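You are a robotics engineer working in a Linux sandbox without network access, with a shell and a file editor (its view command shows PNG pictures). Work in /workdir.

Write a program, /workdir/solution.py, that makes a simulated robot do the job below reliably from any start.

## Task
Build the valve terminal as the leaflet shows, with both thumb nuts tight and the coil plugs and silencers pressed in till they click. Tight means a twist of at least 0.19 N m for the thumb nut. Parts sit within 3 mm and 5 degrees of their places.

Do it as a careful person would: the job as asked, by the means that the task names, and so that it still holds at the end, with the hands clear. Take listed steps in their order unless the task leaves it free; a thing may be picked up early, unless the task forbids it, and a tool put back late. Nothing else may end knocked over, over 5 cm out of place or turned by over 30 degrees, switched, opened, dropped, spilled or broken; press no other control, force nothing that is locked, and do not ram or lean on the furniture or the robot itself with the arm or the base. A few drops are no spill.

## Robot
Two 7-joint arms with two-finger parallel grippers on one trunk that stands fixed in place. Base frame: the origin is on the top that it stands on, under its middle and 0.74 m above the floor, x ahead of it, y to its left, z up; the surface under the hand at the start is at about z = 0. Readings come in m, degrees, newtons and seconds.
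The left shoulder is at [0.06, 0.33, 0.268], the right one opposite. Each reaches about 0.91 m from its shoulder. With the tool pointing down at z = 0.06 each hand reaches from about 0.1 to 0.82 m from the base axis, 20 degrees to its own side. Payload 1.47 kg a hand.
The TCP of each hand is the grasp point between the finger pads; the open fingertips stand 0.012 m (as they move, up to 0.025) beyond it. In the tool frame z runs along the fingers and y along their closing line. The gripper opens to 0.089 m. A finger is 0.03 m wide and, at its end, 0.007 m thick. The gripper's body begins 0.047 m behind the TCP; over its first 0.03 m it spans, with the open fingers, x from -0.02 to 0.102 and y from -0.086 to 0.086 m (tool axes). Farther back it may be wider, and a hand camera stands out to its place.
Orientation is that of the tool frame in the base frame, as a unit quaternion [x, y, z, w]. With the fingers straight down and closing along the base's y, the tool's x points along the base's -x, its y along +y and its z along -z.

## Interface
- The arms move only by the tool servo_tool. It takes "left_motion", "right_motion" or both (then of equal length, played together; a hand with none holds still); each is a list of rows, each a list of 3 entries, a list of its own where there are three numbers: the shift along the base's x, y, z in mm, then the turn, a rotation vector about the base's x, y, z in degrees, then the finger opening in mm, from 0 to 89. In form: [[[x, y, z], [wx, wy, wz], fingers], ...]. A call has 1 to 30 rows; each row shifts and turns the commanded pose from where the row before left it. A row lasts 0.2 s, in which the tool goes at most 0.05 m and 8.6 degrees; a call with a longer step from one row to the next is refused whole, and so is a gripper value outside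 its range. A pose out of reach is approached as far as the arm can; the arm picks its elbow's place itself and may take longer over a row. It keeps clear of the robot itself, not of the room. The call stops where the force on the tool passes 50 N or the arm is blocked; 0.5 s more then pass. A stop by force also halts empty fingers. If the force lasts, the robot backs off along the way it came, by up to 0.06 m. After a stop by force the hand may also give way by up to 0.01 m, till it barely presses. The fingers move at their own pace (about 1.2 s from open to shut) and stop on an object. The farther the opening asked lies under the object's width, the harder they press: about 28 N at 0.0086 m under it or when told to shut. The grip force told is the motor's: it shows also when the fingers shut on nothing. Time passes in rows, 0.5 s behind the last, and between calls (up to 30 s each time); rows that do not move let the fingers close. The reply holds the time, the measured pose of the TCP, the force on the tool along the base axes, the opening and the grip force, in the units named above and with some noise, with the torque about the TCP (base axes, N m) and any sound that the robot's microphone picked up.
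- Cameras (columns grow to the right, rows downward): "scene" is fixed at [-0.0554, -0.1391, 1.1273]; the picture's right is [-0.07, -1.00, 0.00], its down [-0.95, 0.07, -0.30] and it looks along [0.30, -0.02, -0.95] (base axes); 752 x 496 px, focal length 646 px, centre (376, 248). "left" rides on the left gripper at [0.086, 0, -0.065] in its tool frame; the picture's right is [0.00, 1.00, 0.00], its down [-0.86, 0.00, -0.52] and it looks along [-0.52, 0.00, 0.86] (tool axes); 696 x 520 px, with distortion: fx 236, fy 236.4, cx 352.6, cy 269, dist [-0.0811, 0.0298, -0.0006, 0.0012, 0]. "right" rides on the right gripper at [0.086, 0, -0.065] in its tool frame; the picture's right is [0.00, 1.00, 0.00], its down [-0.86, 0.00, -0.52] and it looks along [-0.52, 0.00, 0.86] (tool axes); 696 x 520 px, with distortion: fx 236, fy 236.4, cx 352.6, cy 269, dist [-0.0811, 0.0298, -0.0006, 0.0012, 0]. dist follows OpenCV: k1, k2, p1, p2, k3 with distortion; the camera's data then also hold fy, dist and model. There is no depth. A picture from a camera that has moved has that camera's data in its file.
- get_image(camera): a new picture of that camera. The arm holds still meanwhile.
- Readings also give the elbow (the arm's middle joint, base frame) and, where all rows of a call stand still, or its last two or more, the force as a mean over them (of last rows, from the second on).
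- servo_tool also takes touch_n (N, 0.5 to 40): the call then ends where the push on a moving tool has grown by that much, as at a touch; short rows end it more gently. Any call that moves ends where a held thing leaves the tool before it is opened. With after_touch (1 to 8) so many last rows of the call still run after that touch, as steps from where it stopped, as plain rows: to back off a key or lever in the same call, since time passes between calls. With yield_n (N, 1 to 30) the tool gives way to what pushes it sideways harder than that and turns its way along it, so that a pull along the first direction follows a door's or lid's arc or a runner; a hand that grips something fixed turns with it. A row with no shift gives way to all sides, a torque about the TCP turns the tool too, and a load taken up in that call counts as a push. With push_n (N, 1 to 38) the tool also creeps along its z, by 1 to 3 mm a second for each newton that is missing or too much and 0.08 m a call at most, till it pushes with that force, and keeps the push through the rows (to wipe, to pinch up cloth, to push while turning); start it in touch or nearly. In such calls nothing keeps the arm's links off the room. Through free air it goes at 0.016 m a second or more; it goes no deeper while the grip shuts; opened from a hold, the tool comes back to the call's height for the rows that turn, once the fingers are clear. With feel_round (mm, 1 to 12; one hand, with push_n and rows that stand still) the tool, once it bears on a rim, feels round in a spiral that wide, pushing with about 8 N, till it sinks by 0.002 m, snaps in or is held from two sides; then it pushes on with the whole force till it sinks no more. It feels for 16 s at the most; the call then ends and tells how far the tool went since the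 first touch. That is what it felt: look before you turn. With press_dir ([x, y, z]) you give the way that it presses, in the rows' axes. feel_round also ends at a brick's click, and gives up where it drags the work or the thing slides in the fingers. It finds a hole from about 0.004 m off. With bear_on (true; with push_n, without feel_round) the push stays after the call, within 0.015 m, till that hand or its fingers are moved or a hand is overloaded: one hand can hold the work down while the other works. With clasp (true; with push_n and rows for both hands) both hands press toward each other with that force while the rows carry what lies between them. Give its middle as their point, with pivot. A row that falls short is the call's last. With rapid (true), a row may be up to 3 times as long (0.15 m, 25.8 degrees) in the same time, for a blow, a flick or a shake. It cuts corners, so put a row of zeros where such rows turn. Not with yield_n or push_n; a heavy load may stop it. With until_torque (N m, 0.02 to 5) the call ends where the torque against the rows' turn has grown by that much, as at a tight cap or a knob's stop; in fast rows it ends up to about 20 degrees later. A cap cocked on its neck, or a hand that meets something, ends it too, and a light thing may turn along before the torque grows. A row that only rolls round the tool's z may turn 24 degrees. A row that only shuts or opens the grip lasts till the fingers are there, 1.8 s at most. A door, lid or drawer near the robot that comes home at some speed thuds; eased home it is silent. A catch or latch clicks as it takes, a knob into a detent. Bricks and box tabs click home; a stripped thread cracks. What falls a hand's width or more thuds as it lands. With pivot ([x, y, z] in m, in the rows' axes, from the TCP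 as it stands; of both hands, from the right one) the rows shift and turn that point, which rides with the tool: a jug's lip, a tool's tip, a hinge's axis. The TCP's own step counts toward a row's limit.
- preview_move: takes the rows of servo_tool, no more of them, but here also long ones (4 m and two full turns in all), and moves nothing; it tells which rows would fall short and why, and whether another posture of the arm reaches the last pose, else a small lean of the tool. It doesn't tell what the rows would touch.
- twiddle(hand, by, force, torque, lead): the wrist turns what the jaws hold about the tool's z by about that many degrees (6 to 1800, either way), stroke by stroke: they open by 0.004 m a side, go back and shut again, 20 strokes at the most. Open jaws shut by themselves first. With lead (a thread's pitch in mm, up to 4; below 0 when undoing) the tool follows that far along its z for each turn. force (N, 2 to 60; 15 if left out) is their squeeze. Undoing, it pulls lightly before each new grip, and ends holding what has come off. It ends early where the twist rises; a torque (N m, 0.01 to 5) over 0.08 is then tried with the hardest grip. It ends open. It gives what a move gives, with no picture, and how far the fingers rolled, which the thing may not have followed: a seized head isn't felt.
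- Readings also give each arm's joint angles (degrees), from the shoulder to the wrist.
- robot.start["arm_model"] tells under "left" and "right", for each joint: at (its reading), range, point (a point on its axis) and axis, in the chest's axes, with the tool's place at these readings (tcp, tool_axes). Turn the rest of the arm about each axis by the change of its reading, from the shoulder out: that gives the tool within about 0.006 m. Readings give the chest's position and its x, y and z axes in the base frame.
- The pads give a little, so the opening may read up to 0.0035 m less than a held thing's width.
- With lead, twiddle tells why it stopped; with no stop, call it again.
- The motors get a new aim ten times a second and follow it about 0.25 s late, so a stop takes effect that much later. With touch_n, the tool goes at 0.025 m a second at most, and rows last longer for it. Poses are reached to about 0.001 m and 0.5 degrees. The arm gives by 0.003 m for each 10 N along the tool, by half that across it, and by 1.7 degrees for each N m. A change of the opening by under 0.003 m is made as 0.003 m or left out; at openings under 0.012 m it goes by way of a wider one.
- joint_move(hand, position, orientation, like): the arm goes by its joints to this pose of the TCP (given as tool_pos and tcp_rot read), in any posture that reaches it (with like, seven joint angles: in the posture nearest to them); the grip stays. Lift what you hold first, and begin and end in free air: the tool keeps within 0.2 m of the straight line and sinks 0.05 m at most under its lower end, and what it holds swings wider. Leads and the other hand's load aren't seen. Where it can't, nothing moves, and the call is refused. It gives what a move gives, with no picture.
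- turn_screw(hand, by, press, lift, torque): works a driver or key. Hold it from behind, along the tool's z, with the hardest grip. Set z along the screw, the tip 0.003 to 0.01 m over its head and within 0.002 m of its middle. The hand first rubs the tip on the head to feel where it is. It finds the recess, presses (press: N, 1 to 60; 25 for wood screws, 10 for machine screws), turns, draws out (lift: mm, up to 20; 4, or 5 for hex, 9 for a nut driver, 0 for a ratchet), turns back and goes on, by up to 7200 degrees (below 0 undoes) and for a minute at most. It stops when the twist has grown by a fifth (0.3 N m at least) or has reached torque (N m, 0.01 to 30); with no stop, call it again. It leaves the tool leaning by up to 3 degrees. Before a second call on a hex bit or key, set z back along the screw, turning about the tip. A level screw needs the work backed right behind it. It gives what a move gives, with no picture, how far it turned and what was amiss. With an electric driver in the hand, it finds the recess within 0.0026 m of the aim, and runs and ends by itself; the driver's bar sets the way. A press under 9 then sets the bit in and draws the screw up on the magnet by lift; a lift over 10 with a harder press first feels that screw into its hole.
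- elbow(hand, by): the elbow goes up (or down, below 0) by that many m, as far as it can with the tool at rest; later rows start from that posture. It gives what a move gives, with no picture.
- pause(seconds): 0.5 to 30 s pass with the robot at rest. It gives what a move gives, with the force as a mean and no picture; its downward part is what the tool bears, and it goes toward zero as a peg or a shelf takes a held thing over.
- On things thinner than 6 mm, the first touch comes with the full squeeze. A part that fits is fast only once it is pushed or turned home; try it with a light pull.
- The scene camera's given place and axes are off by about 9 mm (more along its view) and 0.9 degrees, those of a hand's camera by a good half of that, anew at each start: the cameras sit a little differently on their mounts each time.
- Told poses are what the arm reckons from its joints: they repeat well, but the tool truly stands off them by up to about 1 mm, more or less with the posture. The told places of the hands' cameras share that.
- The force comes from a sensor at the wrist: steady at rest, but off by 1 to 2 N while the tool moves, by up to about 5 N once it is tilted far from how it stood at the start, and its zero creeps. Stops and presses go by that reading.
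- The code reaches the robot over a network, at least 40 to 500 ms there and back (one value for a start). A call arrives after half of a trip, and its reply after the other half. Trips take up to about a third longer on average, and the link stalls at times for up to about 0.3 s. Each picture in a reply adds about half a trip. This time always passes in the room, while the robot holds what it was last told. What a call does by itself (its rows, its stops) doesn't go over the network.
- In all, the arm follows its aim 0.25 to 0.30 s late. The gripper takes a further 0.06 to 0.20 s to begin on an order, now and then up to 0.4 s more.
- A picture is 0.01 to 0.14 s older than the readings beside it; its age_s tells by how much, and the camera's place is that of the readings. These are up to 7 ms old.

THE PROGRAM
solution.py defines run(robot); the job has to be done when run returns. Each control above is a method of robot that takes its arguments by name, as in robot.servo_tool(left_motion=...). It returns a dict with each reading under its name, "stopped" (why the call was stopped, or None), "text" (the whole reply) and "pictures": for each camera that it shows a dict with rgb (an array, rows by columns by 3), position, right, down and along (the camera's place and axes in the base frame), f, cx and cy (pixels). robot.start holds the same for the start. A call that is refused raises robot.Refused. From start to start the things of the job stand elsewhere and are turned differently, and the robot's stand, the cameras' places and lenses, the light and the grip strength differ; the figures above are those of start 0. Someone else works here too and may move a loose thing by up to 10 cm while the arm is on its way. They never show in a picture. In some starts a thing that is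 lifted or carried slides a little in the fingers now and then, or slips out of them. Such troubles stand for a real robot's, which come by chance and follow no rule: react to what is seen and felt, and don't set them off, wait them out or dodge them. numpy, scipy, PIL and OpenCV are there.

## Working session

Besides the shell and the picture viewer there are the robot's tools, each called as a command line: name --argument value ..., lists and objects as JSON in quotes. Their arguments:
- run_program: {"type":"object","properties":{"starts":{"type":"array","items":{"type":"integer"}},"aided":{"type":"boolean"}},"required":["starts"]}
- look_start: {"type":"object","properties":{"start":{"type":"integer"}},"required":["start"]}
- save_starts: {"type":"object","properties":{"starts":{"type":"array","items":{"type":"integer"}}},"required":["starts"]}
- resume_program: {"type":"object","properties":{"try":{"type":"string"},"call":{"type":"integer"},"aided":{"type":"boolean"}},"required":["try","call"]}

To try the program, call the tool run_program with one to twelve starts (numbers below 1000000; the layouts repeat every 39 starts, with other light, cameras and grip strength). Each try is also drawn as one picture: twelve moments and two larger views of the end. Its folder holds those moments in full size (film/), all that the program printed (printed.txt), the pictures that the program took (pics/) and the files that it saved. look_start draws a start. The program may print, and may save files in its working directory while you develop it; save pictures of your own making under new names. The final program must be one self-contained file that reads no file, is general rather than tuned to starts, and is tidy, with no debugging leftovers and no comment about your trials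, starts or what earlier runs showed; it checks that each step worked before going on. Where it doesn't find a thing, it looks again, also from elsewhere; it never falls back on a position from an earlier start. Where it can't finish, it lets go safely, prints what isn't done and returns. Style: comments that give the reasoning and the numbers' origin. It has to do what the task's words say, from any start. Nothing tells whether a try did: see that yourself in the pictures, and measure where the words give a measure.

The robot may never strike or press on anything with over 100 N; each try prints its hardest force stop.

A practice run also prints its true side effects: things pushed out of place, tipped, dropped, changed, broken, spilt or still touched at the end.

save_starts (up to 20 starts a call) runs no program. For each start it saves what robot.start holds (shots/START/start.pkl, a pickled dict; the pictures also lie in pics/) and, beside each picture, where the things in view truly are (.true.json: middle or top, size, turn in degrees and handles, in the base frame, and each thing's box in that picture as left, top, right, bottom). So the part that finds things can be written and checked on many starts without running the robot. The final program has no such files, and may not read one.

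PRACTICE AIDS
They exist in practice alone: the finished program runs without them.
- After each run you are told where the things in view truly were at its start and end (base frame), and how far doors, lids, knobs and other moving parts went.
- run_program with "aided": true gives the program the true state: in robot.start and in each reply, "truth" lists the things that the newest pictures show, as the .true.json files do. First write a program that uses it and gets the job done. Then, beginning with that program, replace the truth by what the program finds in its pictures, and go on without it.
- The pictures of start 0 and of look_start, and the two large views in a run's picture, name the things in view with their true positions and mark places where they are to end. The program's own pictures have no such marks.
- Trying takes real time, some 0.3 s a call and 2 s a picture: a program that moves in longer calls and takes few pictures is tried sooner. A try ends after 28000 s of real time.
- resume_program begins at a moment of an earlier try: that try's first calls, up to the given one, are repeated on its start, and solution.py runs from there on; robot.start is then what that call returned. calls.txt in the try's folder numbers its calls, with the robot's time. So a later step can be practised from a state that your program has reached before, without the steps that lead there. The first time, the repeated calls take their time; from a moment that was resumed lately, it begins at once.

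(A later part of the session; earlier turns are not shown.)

```bash
cd /workdir; cat src/00_head.py src/90_job.py
```

```text
"""Builds the valve terminal of the leaflet with two arms and their hand cameras.

Lengths are millimetres, angles degrees, forces newtons; a pose is a 4 x 4 matrix.
"""
import contextlib
import copy
import functools
import itertools
from collections import Counter, namedtuple

import cv2
import numpy as np
from scipy.ndimage import uniform_filter
from scipy.optimize import least_squares
from scipy.spatial.transform import Rotation

X, Y, Z = np.eye(3)


class Setback(Exception):
    """A step did not work out; the caller may look again and try anew."""


# ---------------------------------------------------------------- poses

def shift(x=0.0, y=0.0, z=0.0):
    pose = np.eye(4)
    pose[:3, 3] = x, y, z
    return pose


def turn(vector):
    """The rotation about a vector by as many degrees as it is long."""
    pose = np.eye(4)
    pose[:3, :3] = cv2.Rodrigues(np.radians(np.asarray(vector, float)))[0]
    return pose


def frame(x, y, z, origin):
    """The pose with these axes, made exactly square."""
    u, _, v = np.linalg.svd(np.column_stack([x, y, z]))
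    pose = shift(*origin)
    pose[:3, :3] = u @ v
    return pose


def inverse(pose):
    back = np.eye(4)
    back[:3, :3] = pose[:3, :3].T
    back[:3, 3] = -pose[:3, 3] @ pose[:3, :3]
    return back


def apply(pose, points):
    """Points (n x 3) moved by one pose, or by each of a stack of poses."""
    points = np.asarray(points, float)
    if points.ndim == 1:
        return pose[..., :3, :3] @ points + pose[..., :3, 3]
    return points @ np.swapaxes(pose[..., :3, :3], -1, -2) + pose[..., None, :3, 3]


def difference(start, end):
    """The shift and the rotation vector, in base axes, from one pose to another."""
    spin = Rotation.from_matrix(end[..., :3, :3] @ np.swapaxes(start[..., :3, :3], -1, -2))
    return np.concatenate([end[..., :3, 3] - start[..., :3, 3], spin.as_rotvec(degrees=True)], -1)


def moved(pose, step):
    """The pose after a step as difference() gives it."""
    result = turn(step[3:]) @ pose
    result[:3, 3] = pose[:3, 3] + step[:3]
    return result


def raised(pose, height):
    return shift(z=height) @ pose


def length(vectors):
    return np.linalg.norm(vectors, axis=-1)


def unit(vectors):
    return vectors / np.maximum(length(vectors), 1e-9)[..., None]


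def heading(pose):
    """The angle of a pose's x axis about the vertical."""
    return np.degrees(np.arctan2(pose[1, 0], pose[0, 0]))


# ---------------------------------------------------------------- the job

# A step of the leaflet: its part's place on the manifold, and three heights over that: from which the part slides on to it,
# at which it comes to rest (a nut on the thread's start, a push fit on its catch), and under which it is safe to let go.
Step = namedtuple("Step", "name kind place depth rest safe")
BAR_FOOT, NUT_FOOT = DECK + 30, DECK + 40
# A valve that has swivelled by 4 degrees in the fingers stays 2 mm high till it is let go.
STEPS = [Step(f"{kind.name} in station {number}", kind, shift(STATIONS[number - 1], 0, DECK), 6, 0, 3.3)
         for number, kind in ((1, WHITE), (2, BLUE), (3, WHITE), (5, BLUE), (4, BLANK))]
STEPS += [Step("clamp bar", CLAMP, shift(0, STUDS[0][1], BAR_FOOT), STUD_TOP - BAR_FOOT + 1, 0, 3.5)]
STEPS += [Step(f"{side} thumb nut", THUMB, shift(x, y, NUT_FOOT), STUD_TOP - NUT_FOOT, 6, 8.8)
          for side, (x, y) in zip(("left", "right"), STUDS)]
STEPS += [Step(f"coil plug in station {number}", COIL_PLUG, shift(STATIONS[number - 1], COIL_Y, DECK + COIL_TOP), 7.5, 4, 5.9)
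          for number in (1, 2, 3, 5)]
STEPS += [Step(f"{side} silencer", MUFFLER, shift(x, y, PORT_TOP - STEM), STEM, 1.5, 8.5)
          for side, (x, y) in zip(("left", "right"), PORTS)]

PUSH_FITS = (COIL_PLUG, MUFFLER)
NUTS = [step for step in STEPS if step.kind is THUMB]
Task = namedtuple("Task", "name action step")

PITCH = 1.0  # of the M6 studs
TIGHT = 0.26  # N m: the 0.19 that the task asks for, and a third more for the wrist's reading


@functools.lru_cache(maxsize=2)
def terminal(names):
    """The manifold with the parts of these steps on it, as one shape."""
    parts = [solid._replace(centre=solid.centre + step.place[:3, 3]) for step in STEPS if step.name in names
             for solid in step.kind.shape.solids]
    return Shape("terminal", MANIFOLD.solids + parts, spacing=1.5)


class Job:
    """Goes through the leaflet's steps, and checks each."""

    def __init__(self, robot):
        self.rig = Rig(robot)
        self.bench = Bench(self.rig)
        self.lookout = Lookout(self.bench)
        self.hands = Hands(self.lookout)
        self.fitted = {}  # the things in place, by their steps' names
        self.tasks = []
        for step in STEPS:
            self.tasks.append(Task(f"fitting the {step.name}", self.install, step))
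            if step.kind in PUSH_FITS:
                self.tasks.append(Task(f"pressing in the {step.name}", self.press_home, step))
            if step.kind is THUMB:
                self.tasks.append(Task(f"running down the {step.name}", self.run_down, step))
            if step is NUTS[-1]:  # a nut tightened alone would lever the bar's other end up, so they take turns
                self.tasks += [Task(f"{verb} the {nut.name}", self.tighten, nut)
                               for verb, nut in zip(("tightening", "tightening", "retightening"), (step, *NUTS))]
        self.done = set()  # the tasks' names
        self.setbacks = Counter()

    def left(self):
        return [task for task in self.tasks if task.name not in self.done]

    def build(self):
        self.lookout.begin()
        self.lookout.survey()
        for _ in range(8):
            if self.attempt(Task("making room", self.make_room, None)):
                break
        tries = Counter()
        while self.left():
            task = self.left()[0]
            tries[task.name] += 1
            if tries[task.name] > 30 or max(self.setbacks.values(), default=0) > 4:
                raise Setback(f"{task.name} does not succeed")
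            if self.attempt(task):
                self.done.add(task.name)

    def attempt(self, task):
        """Has one go at a task, and clears up if that fails; tells whether the task is done."""
        try:
            return task.action(task.step)
        except Setback as setback:
            print(f"{task.name}: {setback}")
            self.setbacks[task.name, str(setback)] += 1
            self.hands.recover()
            return False

    def finish(self):
        """Lets go and takes both hands well away."""
        if self.bench.manifold is not None:
            self.hands.recover()
            for arm in self.rig.arms:
                with contextlib.suppress(Setback):  # an arm that finds no way stays where it is, in free air
                    arm.travel(arm.parking, self.bench.space(arm))

    # ------------------------------------------------ getting a part to its place

    def make_room(self, _):
        """Moves one part that the growing terminal would hem in into the open; tells whether there was none."""
        bench, last = self.bench, {step.kind: index for index, step in enumerate(STEPS)}
        for thing in [thing for thing in bench.things if thing.kind in last]:
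            later = [(bench.manifold @ step.place, solid) for step in STEPS[:last[thing.kind]] for solid in step.kind.shape.solids]
            near = Obstacles([(bench.manifold, SKYLINE)]).clearance(carry(thing.pose, thing.kind.spheres), 100) < 100
            if near and later and bench.hemmed_in(thing, later):
                if self.lookout.inspect(thing):
                    return False
                if self.shift(thing, bench.plan(thing, bench.manifold @ STEPS[last[thing.kind]].place, put_downs=(1,))):
                    return False
        return True

    def shift(self, thing, move):
        """Puts a part down elsewhere by a move, or drags it if there is none; tells whether there was a way."""
        if move:
            self.hands.pick(thing, move)
            self.hands.set_down(move.place)
        elif move := self.bench.plan_drag(thing):
            self.hands.drag(thing, move)
        return bool(move)

    def install(self, step):
        """Makes one move towards a step; tells whether its part is in place now."""
        goal = self.bench.manifold @ step.place
        things = sorted(self.lookout.find(step.kind), key=lambda thing: length(thing.middle - goal[:3, 3]))
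        for thing in things:
            if thing.unsure:
                self.lookout.inspect(thing)
                return False
            step_off = difference(goal, step.kind.twin_near(thing.pose, goal))
            # A part that was lost from sight may stand on its place after all; till it is made fast, it may lean there.
            if length(step_off[:2]) < 2.5 and -2.5 < step_off[2] < step.safe and length(step_off[3:5]) < (12 if step.rest else 3):
                return self.adopt(step, thing, step_off[2])
        # One that has fallen may lie in the others' way, and so goes first.
        fallen = [thing for thing in things if thing.studied]
        for thing, move in itertools.chain(self.choices(fallen, goal), self.choices(things, goal)):
            if self.lookout.inspect(thing):
                return False
            if move and move.fits:
                self.hands.pick(thing, move)
                return self.insert(step)
            if self.shift(thing, move):
                return False
        self.bench.barred.clear()
        for thing in things:  # it may lie otherwise than it seemed
            thing.unsure = True
        raise Setback(f"there is no way to get the {step.kind.name} to its place")

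    def choices(self, things, goal):
        """Parts with their first moves towards a goal: easy ones, then ones by way of the table, then with no move at all."""
        easy = [(thing, move) for thing in things if (move := self.bench.plan(thing, goal, (0,))) and move_cost(move) < AWKWARD]
        yield from sorted(easy, key=lambda choice: move_cost(choice[1]))
        yield from ((thing, move) for thing in things if (move := self.bench.plan(thing, goal)))
        yield from ((thing, None) for thing in things if self.bench.cost_at(thing, goal) < np.inf)

    def adopt(self, step, thing, height):
        """Books a part as standing on its place, this high over its seat."""
        thing.pose, thing.fitted, thing.height = self.bench.manifold @ step.place, True, max(height, 0)
        self.fitted[step.name] = thing
        return True

    def manifold_in(self, view, step, extra=()):
        """The manifold's pose as this picture shows it round a step's place, which cancels the errors of arm and camera."""
        shape = terminal(frozenset(self.fitted) - {step.name}).around(step.place[:3, 3], 100 + step.kind.shape.bounds.half[0])
        loose = [solid for thing in self.bench.things if not thing.fitted for solid in thing.solids]
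        cover = Obstacles(view.hand(1.5) + loose + list(extra))
        prior = stiffness((0.8, 0.8, 0.5, 0.15, 0.15, 0.15))
        return fit_pose(shape, self.bench.manifold, [(view, cover)], prior, (5, 4, 3, 2, 1.5, 1.5))

    def aim(self, step):
        """The tool's pose that puts the held part in its place, from one picture that shows both."""
        hold, arm = self.hands.hold, self.hands.hold.arm
        view = arm.look()
        if hold.lost or hold.measure(view) < 0.3:
            raise Setback(f"the {step.kind.name} does not sit well in the fingers")
        manifold = self.manifold_in(view, step, [(view.tool @ hold.pose, solid) for solid in hold.shape.solids])
        tool = manifold @ inverse(self.bench.manifold) @ hold.move.place.pose @ inverse(hold.pose)
        # The planned pose has room; one that makes up for a slide may not.
        way = np.array([raised(tool, height) for height in (0, 8, 16, 30)])
        if (self.bench.space(arm).for_hand(way, hand_spheres(hold.move.grasp.width)).min() < -1
                or length(difference(tool, hold.move.place.pose @ hold.move.grasp.tool)[3:]) > 20):
            raise Setback(f"the {step.kind.name} has slid too far in the fingers")
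        return tool

    def insert(self, step):
        """Takes the held part to its place and makes it fast there."""
        hands, hold, arm = self.hands, self.hands.hold, self.hands.hold.arm
        self.rig.heard = ""
        hands.carry_to(hold.move.place)
        tool = self.aim(step)
        arm.go(raised(tool, max(LIFT, step.depth + 12)), touch_n=8)
        for _ in range(3):
            arm.go(raised(tool, step.depth + 8), touch_n=8, rest=1)
            tool = self.aim(step)
            arm.go(raised(tool, step.depth + 3), touch_n=8, rest=1)
            if self.seat(step, arm, tool):
                break
            if hold.lost:
                raise Setback(f"the {step.kind.name} slipped")
            arm.servo(raised(arm.aim, step.depth + 8 + tool[2, 3] - arm.aim[2, 3]), pace=8)
        else:
            raise Setback(f"the {step.kind.name} does not go in")
        thing = hands.let_go(hold.move.place.opening)
        self.adopt(step, thing, arm.tool[2, 3] - tool[2, 3])
        if step.kind is THUMB:  # at once, since it only balances on the stud's tip
            self.spin(step, arm, tool)
        hands.withdraw(arm)
        if step.kind not in PUSH_FITS and abs(self.locate(step, arm)) > step.safe:  # a push fit is checked as it is pressed
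            self.lose(step)
        return True

    def seat(self, step, arm, tool):
        """Lowers the part by touch and feels for its way in if it stands on a rim; tells whether it came to rest."""
        unloaded = arm.force
        arm.servo(raised(arm.aim, -step.depth - 8), pace=2, touch_n=5)
        if arm.tool[2, 3] - tool[2, 3] > step.rest + 1.5 and not self.hands.hold.lost:
            arm.servo(rest=3, push_n=8, feel_round=3, press_dir=[0, 0, -1])
            arm.relax(unloaded)
        off = (arm.tool - tool)[:3, 3]
        return "snap" in self.rig.heard or (not self.hands.hold.lost and length(off[:2]) < 7 and -3 < off[2] < step.safe)

    def locate(self, step, arm):
        """Looks for a part that was let go on its place; gives how high it stands above its seat."""
        view, thing = arm.look(), self.fitted[step.name]
        place = self.manifold_in(view, step) @ step.place
        guesses = [raised(place, height) for height in np.arange(0, step.depth + 2, 3)]
        for prior in stiffness((0.3, 0.3, 3, 0.5, 0.5, 0.5)), ON_PLACE:  # the less play it is given sideways, the truer its height
            pose, backing = best_fit(view, step.kind.shape, guesses, self.lookout.cover(view, thing, 1), prior)
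            if backing > 0.45:
                thing.height = pose[2, 3] - place[2, 3]
                return thing.height
        self.lose(step)

    def lose(self, step):
        """Takes back a step whose part is not where it should be, so that the place is studied."""
        thing = self.fitted.pop(step.name)
        self.done -= {task.name for task in self.tasks if task.step is step}
        thing.pose, thing.fitted, thing.sharpness, thing.unsure = raised(thing.pose, thing.height), False, np.inf, True
        self.lookout.miss(step.kind, thing.middle)
        raise Setback(f"the {step.kind.name} is not seen on its place")

    # ------------------------------------------------ the nuts

    def twiddle(self, arm, degrees, **options):
        reply = self.rig.call("twiddle", hand=arm.side, by=degrees, force=15, lead=PITCH * np.sign(degrees), **options)
        arm.aim, arm.asked = arm.tool, arm.opening
        return reply

    def grip_nut(self, arm, tool, height):
        """Brings the open fingers round a nut, however the wrist is rolled."""
        arm.go(shift(*(tool[:3, 3] + height * Z - arm.aim[:3, 3])) @ arm.aim, pace=5, touch_n=8, rest=1)

    def spin(self, step, arm, tool):
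        """Turns a nut down its stud till it is just clear of the bar."""
        for _ in range(6):
            height = self.locate(step, arm)
            if height < 0.9:
                return
            self.grip_nut(arm, tool, height)
            if self.twiddle(arm, max(90, 360 * min(height - 0.3, 4) / PITCH))["stopped"] and height < 5:
                return

    def come_over(self, step, grasps, gap):
        """Brings a hand plumb over a part on its place; gives the arm and the tool's pose for one of these grasps."""
        bench, thing = self.bench, self.fitted[step.name]
        spaces = {arm: bench.space(arm, thing, parked=True) for arm in self.rig.arms}
        options = [(access.cost + grasp.cost + 20 * arm.parked, arm, grasp, access) for arm in spaces for grasp in grasps
                   if (access := bench.access(arm, spaces[arm], step.kind, grasp, thing.pose[None], (gap,)))]
        if not options:
            bench.barred.clear()
            raise Setback("neither hand gets at it")
        _, arm, grasp, access = min(options, key=lambda option: option[0])
        self.hands.approach(arm, access, access.pose @ grasp.tool)
        tool = self.manifold_in(arm.look(), step, thing.solids) @ step.place @ grasp.tool
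        with self.bench.barring(arm, tool):
            arm.go(raised(tool, LIFT), touch_n=8)
        return arm, tool

    def come_to_nut(self, step):
        return self.come_over(step, [THUMB.fitting[0]._replace(tool=twin @ THUMB.fitting[0].tool) for twin in THUMB.twins[::3]], 6)

    def run_down(self, step):
        """Spins a nut down that was found again half way."""
        if self.fitted[step.name].height > 1.5:
            arm, tool = self.come_to_nut(step)
            self.grip_nut(arm, tool, self.fitted[step.name].height)
            self.spin(step, arm, tool)
            self.hands.withdraw(arm)
            if self.locate(step, arm) > 2.5:
                raise Setback("it does not go down its stud")
        return True

    def tighten(self, step):
        arm, tool = self.come_to_nut(step)
        stalls = 0
        for _ in range(5):
            self.grip_nut(arm, tool, 1)
            reply = self.twiddle(arm, 720, torque=TIGHT)
            # It is tight once a fresh grip meets the whole torque at once, or a second grip meets it too.
            if "rose to the torque" in (reply["stopped"] or ""):
                stalls += 1 + (reply["fingers rolled"] < 45)
            if stalls > 1:
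                self.hands.withdraw(arm)
                return True
        raise Setback("it does not get tight")

    # ------------------------------------------------ the push fits

    def press_home(self, step):
        """Presses a plug or silencer in with the shut fingertips, which unlike a grip leave it free to line itself up."""
        top = 2 * step.kind.shape.middle
        arm, tool = self.come_over(step, pinch(top, -Z, X, 0) + pinch(top, -Z, Y, 0), 0)
        for force in (22, 26, 31, 36):  # push fits take up to 30 N
            # The fingertips have to meet its top between these heights.
            if arm.servo(raised(tool, step.safe + 3), pace=3, touch_n=6) or not arm.servo(raised(tool, -7), pace=2, touch_n=3):
                self.lose(step)
            arm.servo(rest=8, push_n=force, press_dir=[0, 0, -1], yield_n=2)
            home = "snap" in self.rig.heard  # a click as the push eases off is worth one more push
            arm.servo(rest=8, push_n=2, press_dir=[0, 0, -1])
            if home:
                break
        height = arm.tool[2, 3] - tool[2, 3]
        self.hands.withdraw(arm)
        if height < (2.5 if "snap" in self.rig.heard else 1.5):
            return True
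        # It has jammed askew; a squeeze from either side sets it upright.
        for closing in X, Y:
            arm, tool = self.come_over(step, pinch(top - 14 * Z, -Z, closing, step.kind.fitting[0].width), 3)
            arm.go(raised(tool, height), pace=5, touch_n=8, rest=1)
            opening = arm.asked
            arm.grip(0)
            arm.grip(opening)
            self.hands.withdraw(arm)
        raise Setback(f"it stays {height:.1f} mm high")


def run(robot):
    job = Job(robot)
    try:
        job.build()
    except Setback as setback:
        print(f"Stopped: {setback}. Not done: {', '.join(task.name for task in job.left())}.")
    job.finish()
```

```bash
cd /workdir; cat src/60_plans.py src/55_grasps.py
```

```text
# ---------------------------------------------------------------- planning a part's way

# How an arm gets at a part: the part's pose as the grasp takes it, the opening of the fingers,
# the tool's pose in free air from which it comes down, and the arm's posture up there.
Access = namedtuple("Access", "pose opening hover joints cost")
Move = namedtuple("Move", "arm grasp pick place fits")
Drag = namedtuple("Drag", "arm access way cost")


class Thing:
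    """A part at a pose, with how sharply and how surely it was last seen there.

    One picture tells the pose of a part that lies flat on the table. One that may have fallen is unsure
    till it has been studied from several sides, which counts as sharper than any one picture.
    """

    def __init__(self, kind, pose):
        self.kind, self.pose = kind, pose
        self.fitted, self.height = False, 0.0  # whether it is on its place, and how high over its seat
        self.sharpness, self.trust, self.inspected, self.unsure = 0.0, 0.0, False, False

    @property
    def studied(self):
        return self.sharpness == np.inf

    def gap_to(self, pose):
        """How far the part's middle is shifted (mm), and the part turned (degrees), from a pose or one that looks like it."""
        to_middle = shift(*self.kind.shape.middle)
        step = difference(pose @ to_middle, self.kind.twin_near(self.pose, pose) @ to_middle)
        return length(step[:3]), length(step[3:])

    @property
    def middle(self):
        return apply(self.pose, self.kind.shape.middle)

    @property
    def solids(self):
        return [(self.pose, solid) for solid in self.kind.shape.solids]


class Bench:
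    """What is known to stand on the table, and the ways to move a part among it."""

    def __init__(self, rig):
        self.rig, self.things = rig, []
        self.manifold = None
        self.fixtures = []  # posed solids besides the manifold: the leaflet, the wall and the side tables
        self.body = [(np.eye(4), solid) for solid in TRUNK + [solid for arm in rig.arms for solid in arm.chain.column]]
        self.barred = []  # arms with tool poses that turned out not to work

    def solids(self, without=None):
        posed = self.fixtures + [solid for thing in self.things if thing is not without for solid in thing.solids]
        return posed + [(self.manifold, solid) for solid in MANIFOLD.solids if self.manifold is not None]

    def loose(self, kind):
        return [thing for thing in self.things if thing.kind is kind and not thing.fitted]

    def missing(self, kind):
        return sum(thing.kind is kind for thing in self.things) < kind.count

    def space(self, arm, without=None, parked=False, extra=()):
        other = self.rig.other(arm)
        return Space(arm, other, other.parking if parked else other.joints, self.solids(without) + list(extra))

    def send(self, arm, joints, opening=None):
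        """Takes an arm to a posture, with the other one out of its way."""
        other = self.rig.other(arm)
        if not other.parked:
            other.travel(other.parking, self.space(other))
        if opening is not None and abs(opening - arm.asked) > 0.5:
            arm.grip(opening)
        arm.travel(joints, self.space(arm))

    @contextlib.contextmanager
    def barring(self, arm, tool):
        """After a setback in this block, the arm is not sent to this pose of the tool again."""
        try:
            yield
        except Setback:
            self.barred.append((arm.side, tool))
            raise

    def access(self, arm, space, kind, grasp, poses, gaps, tries=3):
        """The cheapest way for an arm to get a grasp on to a part in one of some poses, or None.

        The gaps are what the fingers may stand open on each side of the part, the wider ones preferred.
        With no kind of part given, the poses are the tool's own.
        """
        tools, options = poses @ grasp.tool, []
        usable, doubt = space.for_hand(tools, hand_spheres(grasp.width)) > 0.4, np.zeros(len(tools))
        for side, tool in self.barred:
            if side == arm.side:  # where an arm has failed once, the other one has the better chance
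                apart = difference(np.broadcast_to(tool, tools.shape), tools)
                usable &= length(apart) > 20
                doubt += 15 * (length(apart[:, :3]) < 40)
        rows = np.flatnonzero(usable)
        for gap in gaps:
            if len(rows):
                spheres = hand_spheres(grasp.width + 2 * gap)
                way = np.array([raised(tools[rows], height) for height in (0, 6, 14, LIFT)])
                room = space.for_hand(way, spheres, -np.inf).min(0)
                cost = doubt[rows] + 2 * (gaps[0] - gap) + 3 * np.maximum(0, 7 - room)
                cost += np.maximum(0, 22 - space.body.clearance(carry(way, spheres)).min(0))
                options += [(c, row, grasp.width + 2 * gap) for c, row, r in zip(cost, rows, room) if r > 0.4]
                rows = rows[room < 7]
        # Worth trying first are the poses that lean the hand towards its shoulder and keep its roll joint free.
        outward = unit((tools[:, :3, 3] - arm.chain.shoulder) * (1, 1, 0))
        awkward = -10 * (outward * tools[:, :3, 2]).sum(1) + 20 * np.maximum(0, -(outward * tools[:, :3, 0]).sum(1) - 0.75)
        load, found = carry(inverse(grasp.tool), kind.spheres if kind else NO_LOAD), []
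        for cost, row, opening in sorted(options, key=lambda option: option[0] + awkward[option[1]])[:tries]:
            above, part = raised(tools[row], LIFT), Thing(kind, poses[row]).solids if kind else ()
            hover = next(space.ways_up(above, hand_spheres(opening), load, part), None)
            if posture := hover is not None and arm.reach([hover, above, tools[row]], space):
                found.append(Access(poses[row], opening, hover, posture.joints, cost + posture.cost))
        return min(found, key=lambda access: access.cost, default=None)

    def cost_at(self, thing, goal):
        """What it costs at least to have a hand at a part's goal with it: infinite where neither hand gets there."""
        ways = [self.access(arm, self.space(arm, thing, parked=True), thing.kind, grasp, goal @ thing.kind.twins, RELEASE_GAPS)
                for arm in self.rig.arms for grasp in thing.kind.fitting]
        return min((way.cost for way in ways if way), default=np.inf)

    def plan(self, thing, goal, put_downs=(0, 1, 2, 3)):
        """The first move of a part's way to its goal, on which it is put down as seldom as may be, of the numbers given."""
        kind, given = thing.kind, max(0, self.cost_at(thing, goal) - AWKWARD / 2)  # no put-down makes a cramped goal any easier
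        if given == np.inf:
            return None
        spaces = {arm: self.space(arm, thing, parked=True) for arm in self.rig.arms}
        # A part's way leads from stop to stop: "here", "goal", or a rest on an open spot of the table.
        stops = self.stops(thing)
        poses = {"here": thing.pose, "goal": goal, **stops}

        @functools.cache
        def access(arm, index, stop):
            gaps = RELEASE_GAPS if stop == "goal" else PICK_GAPS
            return self.access(arm, spaces[arm], kind, kind.grasps[index], poses[stop] @ kind.twins, gaps)

        def move(arm, index, start, end):
            if access(arm, index, start) and access(arm, index, end):
                return Move(arm, kind.grasps[index], access(arm, index, start), access(arm, index, end), end == "goal")
            return None

        @functools.cache
        def onward(start, count, limit):
            """The first move of a way with so many put-downs, on which only the first pick may cost more than the limit."""
            if not count:
                moves = [move(arm, index, start, "goal") for arm in spaces for index in range(len(kind.fitting))]
                return min((each for each in moves if each and move_cost(each) < limit + given), key=move_cost, default=None)
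            useful = kind.holds & (kind.turns_needed < count)[:, None]
            picks = [(kind.grasps[index].cost + pick.cost, arm, index) for arm in spaces for index in np.flatnonzero(useful.any(0))
                     if (pick := access(arm, index, start)) and (start == "here" or pick.cost < limit / 2)]
            for _, arm, index in sorted(picks, key=lambda pick: pick[0])[:4]:
                for end in stops:
                    first = useful[end[0], index] and move(arm, index, start, end)
                    if first and first.place.cost + swing(first) < limit / 2 and onward(end, count - 1, limit):
                        return first
            return None

        direct = onward("here", 0, np.inf) if 0 in put_downs else None
        if direct:
            staged = move_cost(direct) > AWKWARD + given and 1 in put_downs and onward("here", 1, AWKWARD)
            return staged if staged and move_cost(staged) + AWKWARD / 2 + given < move_cost(direct) else direct
        ways = (onward("here", count, limit) for count in put_downs if count for limit in (AWKWARD, 2 * AWKWARD))
        return next(filter(None, ways), None)

    def plan_drag(self, thing):
        """For a part that no grasp gets at, a way to slide it into the open with the shut fingertips on its top; or None."""
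        halves, own = (thing.pose[:3, :3] * thing.kind.shape.bounds.half).T * (1, 1, 0), Obstacles(thing.solids)
        over = thing.middle + 100 * Z + np.outer((0, -0.4, 0.4), max(halves, key=length))
        tops = [eye - (depth - 1) * Z for eye in over if np.isfinite(depth := own.cast(eye, -Z[None])[0][0])]
        ways = np.array([far * spoke(angle) for far in (20, 40, 70) for angle in steps_along(np.pi, 0.4)])
        slides = np.array([[shift(*(share * way)) for share in np.linspace(0, 1, 9)] for way in ways])
        # A part lies in the open when the fingers have 30 mm round it and the hand, 95 mm higher up, has 120.
        posed, spheres = self.solids(thing) + self.body, carry(slides @ thing.pose, thing.kind.spheres)
        room = Obstacles(posed).clearance(spheres, 30)
        openness = 2 * room + Obstacles(posed + [(self.manifold, SKYLINE)]).clearance(spheres + (0, 0, 95, 0), 120)
        gain = (room >= np.minimum(room[:, :1] - 0.3, 4)).all(1) * (openness[:, -1] - openness[:, 0] - 0.1 * length(ways))
        drags = []
        for lean, arm in itertools.product((0, 25, 45), self.rig.arms):
            space = self.space(arm, parked=True)
            tools = np.array([shift(*top) @ touch for top in tops for touch in touches(lean)])
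            access = self.access(arm, space, None, Grasp(np.eye(4), 0, 0), tools, (0,), tries=16)
            for k in np.argsort(-gain)[:12] if access else ():
                path = slides[k] @ access.pose
                passable = gain[k] > 3 and self.space(arm, thing, parked=True).for_hand(path, hand_spheres(0)).min() > 0.4
                if passable and arm.reach([access.hover, access.pose, path[-1]], space):
                    # Flat on the part, the fingertips hold it far better than with an edge.
                    drags.append(Drag(arm, access, ways[k], access.cost + 0.6 * lean - 0.5 * gain[k]))
                    break
        return min(drags, key=lambda drag: drag.cost, default=None)

    def hemmed_in(self, thing, later):
        """Whether a hand would have no easy way to a part if these posed solids stood there as well."""
        kind, spaces = thing.kind, [(arm, self.space(arm, thing, parked=True, extra=later)) for arm in self.rig.arms]
        ways = (self.access(arm, space, kind, grasp, thing.pose @ kind.twins, PICK_GAPS)
                for grasp in kind.grasps for arm, space in spaces)
        return not any(access and access.cost < AWKWARD / 2 for access in ways)

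    def lodgings(self, thing, move):
        """A few ways to put down a held part that cannot go where it was to: on open spots, lastly where it was taken from."""
        space, stops = self.space(move.arm, parked=True), self.stops(thing)
        ways = (self.access(move.arm, space, thing.kind, move.grasp, stops[stop] @ thing.kind.twins, PICK_GAPS)
                for stop in sorted(stops, key=lambda stop: thing.kind.turns_needed[stop[0]]))
        return itertools.chain(itertools.islice((way for way in ways if way and way.cost < AWKWARD / 2), 2), [move.pick])

    def stops(self, thing):
        """A part's poses on open spots of the table, by its rest, the spot and its heading."""
        return {(order, tuple(spot), yaw): shift(*spot) @ turn((heading(self.manifold) + yaw) * Z) @ rest
                for spot in self.free_spots(thing) for yaw in (0, 180, 45, 225, 90, 270, 135, 315)
                for order, rest in enumerate(thing.kind.rests)}

    def free_spots(self, thing, count=5):
        """Open places on the table to put a part down, at an easy reach and not far from where it is."""
        grid = apply(self.manifold, np.array(list(itertools.product(range(-440, 441, 20), range(-260, 121, 20), [0]))))
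        radius = length(thing.kind.shape.bounds.half[:2])
        probes = np.column_stack([grid + 10 * Z, np.full(len(grid), radius)])[:, None]
        room = Obstacles(self.solids(thing) + self.body).clearance(probes, 90)
        reaches = np.array([length((grid - arm.chain.shoulder)[:, :2]) for arm in self.rig.arms])
        cost = 0.1 * length(grid - thing.middle) - room + 0.4 * np.maximum(0, np.abs(reaches - 480) - 110).sum(0)
        cost[(room < 15) | (length(grid - thing.middle) < 30)] = np.inf
        spots = []
        while len(spots) < count and np.isfinite(cost.min()):
            spots.append(grid[cost.argmin()])
            cost[length(grid - spots[-1]) < 90] = np.inf
        return spots


def swing(move):
    """The cost of the change of posture in a move; a large one cannot be made with the hand kept low."""
    return np.interp(length(move.pick.joints - move.place.joints), (0, 140, 400), (0, 3, 45))


def move_cost(move):
    return move.grasp.cost + move.pick.cost + move.place.cost + swing(move)


AWKWARD = 56.0  # a move that costs more is cramped enough to prefer putting the part down on the way
LIFT = 25.0  # the last stretch down to a part, and the first one up, is always plumb
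PICK_GAPS, RELEASE_GAPS = (10, 6, 3.5), (3, 2)
# ---------------------------------------------------------------- how the parts can be held and how they lie

Grasp = namedtuple("Grasp", "tool width cost")  # the tool's pose in the part's frame
TIP_GAP = 1.8  # left between a fingertip and what the part rests on


def pinch(tip, way, closing, width, costs=(0, 0)):
    """The two grasps whose fingertips point this way and end at tip: the camera may be on either side."""
    way = unit(np.asarray(way, float))
    return [Grasp(frame(np.cross(y, way), y, way, tip - way * tip_reach(width)), width, cost)
            for y, cost in zip((closing, -closing), costs)]


def slanted(corner, slant, width, cost):
    """A grasp for a part that lies on its -y side and is to stand up, the fingers slant degrees from upright at first.

    The fingertips' lowest corner then is at this (y, z) of the part. The camera has to be on the upper side.
    """
    sine, cosine = np.sin(np.radians(slant)), np.cos(np.radians(slant))
    tip = np.r_[0, corner] + FINGER_HALF * np.array([0, sine, -cosine])
    return [grasp for grasp in pinch(tip, (0, -cosine, -sine), X, width, (cost, cost)) if grasp.tool[1, 0] > 0]


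def all_round(solid, closing_axes, gap=TIP_GAP):
    """Grasps of a solid from sixteen sides; the slanting ones can turn it from one face on to the next."""
    grasps = []
    for k, angle in itertools.product(closing_axes, np.radians(np.add.outer((0, 90, 180, 270), (0, 30, 45, 60)).flat)):
        i, j = np.eye(3)[[(k + 1) % 3, (k + 2) % 3]]
        way, across = np.cos(angle) * i + np.sin(angle) * j, np.cos(angle) * j - np.sin(angle) * i
        # The fingertips' corners stay short of the faces that they point at.
        deepest = np.minimum(solid.half - gap - FINGER_HALF * np.abs(across), 8)
        tip = solid.centre + np.sign(way) * (np.abs(way) > 0.1) * deepest
        grasps += pinch(tip, way, np.eye(3)[k], 2 * solid.half[k], [10 + 8 * abs(np.sin(2 * angle)) + solid.half[k] / 4] * 2)
    return grasps


def astride_bar(x, lean):
    """The grasps across the clamp bar at x, with the fingers leaning along it."""
    sine, cosine = np.sin(np.radians(lean)), np.cos(np.radians(lean))
    return pinch((x, 0, TIP_GAP + FINGER_HALF * abs(sine)), (sine, 0, -cosine), Y, 14, [10 + abs(x) / 4 + abs(lean) / 2] * 2)


def touches(lean):
    """Tool poses that set the shut fingertips on the origin: upright with their middle or an end, or leaning with an edge."""
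    ways = [(0 * X, x, 0) for x in (0, -10, 10)] if not lean else [
        (lean * X, 0, 7), (-lean * X, 0, -7), (lean * Y, -FINGER_HALF, 0), (-lean * Y, FINGER_HALF, 0)]
    return [turn(yaw * Z) @ DOWN @ turn(tilt) @ shift(-x, -y, -tip_reach(0)) for yaw in range(0, 360, 30) for tilt, x, y in ways]


class Kind:
    """A sort of part: its shape, how many there are, the turns that leave it alike, the ways it can lie, and its grasps."""

    def __init__(self, shape, count, turns, rests, fitting, turning):
        self.shape, self.name, self.count = shape, shape.name, count
        self.fitting, self.grasps = fitting, fitting + turning
        self.twins = np.array([shift(*shape.middle) @ turn(vector) @ shift(*-shape.middle) for vector in turns])
        self.spheres = np.vstack([spheres_in(solid, 7) for solid in shape.solids if solid.half.min() > 1])
        # Each rest has the part's body over the origin; the first is how it is laid out.
        body = max(shape.solids, key=lambda solid: solid.half.prod())
        tipped = [turn(vector) @ shift(*-body.centre) for vector in rests]
        self.rests = [raised(pose, -apply(pose, shape.edge_points)[:, 2].min()) for pose in tipped]

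    def twin_near(self, pose, other):
        """Of the poses that look like this one, the one turned most like the other."""
        poses = pose @ self.twins
        return poses[(poses[:, :3, :3] * other[:3, :3]).sum((1, 2)).argmax()]

    def holds(self):
        """For each rest and each grasp, whether the hand keeps off the table."""
        lying = np.array(self.rests)[:, None] @ self.twins
        placed = [carry(lying @ grasp.tool, hand_spheres(grasp.width)) for grasp in self.grasps]
        return np.column_stack([(spheres[..., 2] - spheres[..., 3]).min(-1).max(-1) > 0.4 for spheres in placed])

    def turns_needed(self):
        """For each rest, how often a part has to be put down on another side before it can be fitted."""
        needed = np.where(self.holds[:, :len(self.fitting)].any(1), 0, 9)
        for _ in self.rests:
            needed = np.minimum(needed, np.where(self.holds @ self.holds.T, needed + 1, 9).min(1))
        return needed


def valve_kind(shape):
    # Between fitted neighbours the gap is 14 wide: the fingers' thin ends go between the bodies, ahead of the coils.
    fitting = pinch((0, -11, 16), -Z, X, 22, (12, 0))
    # In a narrow place the hand may only have room higher up, with the fingers on the coil.
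    body, coil = (all_round(solid, (0, 1)) for solid in shape.solids[:2])
    turning = body + [grasp._replace(cost=grasp.cost + 25) for grasp in coil if grasp.tool[2, 2] < -0.4]
    return Kind(shape, 2, [0 * Z], [0 * Z, 90 * Y, -90 * Y, -90 * X, 90 * X, 143 * X], fitting, turning)


QUARTERS = [90 * k * Z for k in range(4)]
ROUND = [15 * k * Z for k in range(24)]
WHITE, BLUE = valve_kind(WHITE_VALVE), valve_kind(BLUE_VALVE)
BLANK = Kind(BLOCK, 1, [0 * Z, 180 * Z], [0 * Z, 90 * Y, 90 * X, 180 * X], pinch((0, -11, 16), -Z, X, 22, (12, 0)),
             all_round(BLOCK.solids[0], (0, 1)))
# Behind the fitted bar only station 4 has no coil, so that is where a finger has room.
CLAMP = Kind(BAR, 1, [0 * Z, 180 * Z], [0 * Z], pinch((STATIONS[3], 0, TIP_GAP), -Z, Y, 14, (6, 0)),
             [grasp for x in (-90, -60, -20, 0, 20, 60, 90) for lean in (0, -25, 25, -50, 50) for grasp in astride_bar(x, lean)])
# A nut can also lie tilted, on the rims of its hub and its knurl. The pads meet it only along a line, so they go deep.
THUMB = Kind(NUT, 2, ROUND, [0 * Z, 90 * X, 180 * X, 38 * X], pinch((0, 0, 3), -Z, Y, 24.6)[:1],
             all_round(NUT.bounds, (0,), gap=0.8) + pinch((0, -9, 8.5), -Y, Z, 17, (25, 25)))
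# Where a lying plug or silencer has no room at its sides, it can be taken by its ends.
COIL_PLUG = Kind(PLUG, 4, QUARTERS, [90 * X, 0 * Z, 180 * X],
                 slanted((TIP_GAP - 9, 17), 55, 18, 0) + slanted((TIP_GAP - 9, 21), 45, 18, 3) + pinch((0, 0, 6), -Z, X, 18)[:1],
                 all_round(PLUG.solids[0], (0,)) + pinch((0, TIP_GAP - 9, 13.5), -Y, Z, 27, (25, 25)))
MUFFLER = Kind(SILENCER, 2, ROUND, [93 * X, 180 * X],
               slanted((TIP_GAP - 7.7, 33), 55, 15.4, 0) + slanted((TIP_GAP - 7.7, 37), 45, 15.4, 3),
               all_round(rod(0, 0, 7.7, (20.4, 49.5)), (0,)) + pinch((0, -5, 24.8), -Y, Z, 49.5, (25, 25)))
STAND = Kind(HOLDER, 1, [0 * Z, 180 * Z], [0 * Z], [], [])
KINDS = [WHITE, BLUE, BLANK, CLAMP, THUMB, COIL_PLUG, MUFFLER, STAND]
```

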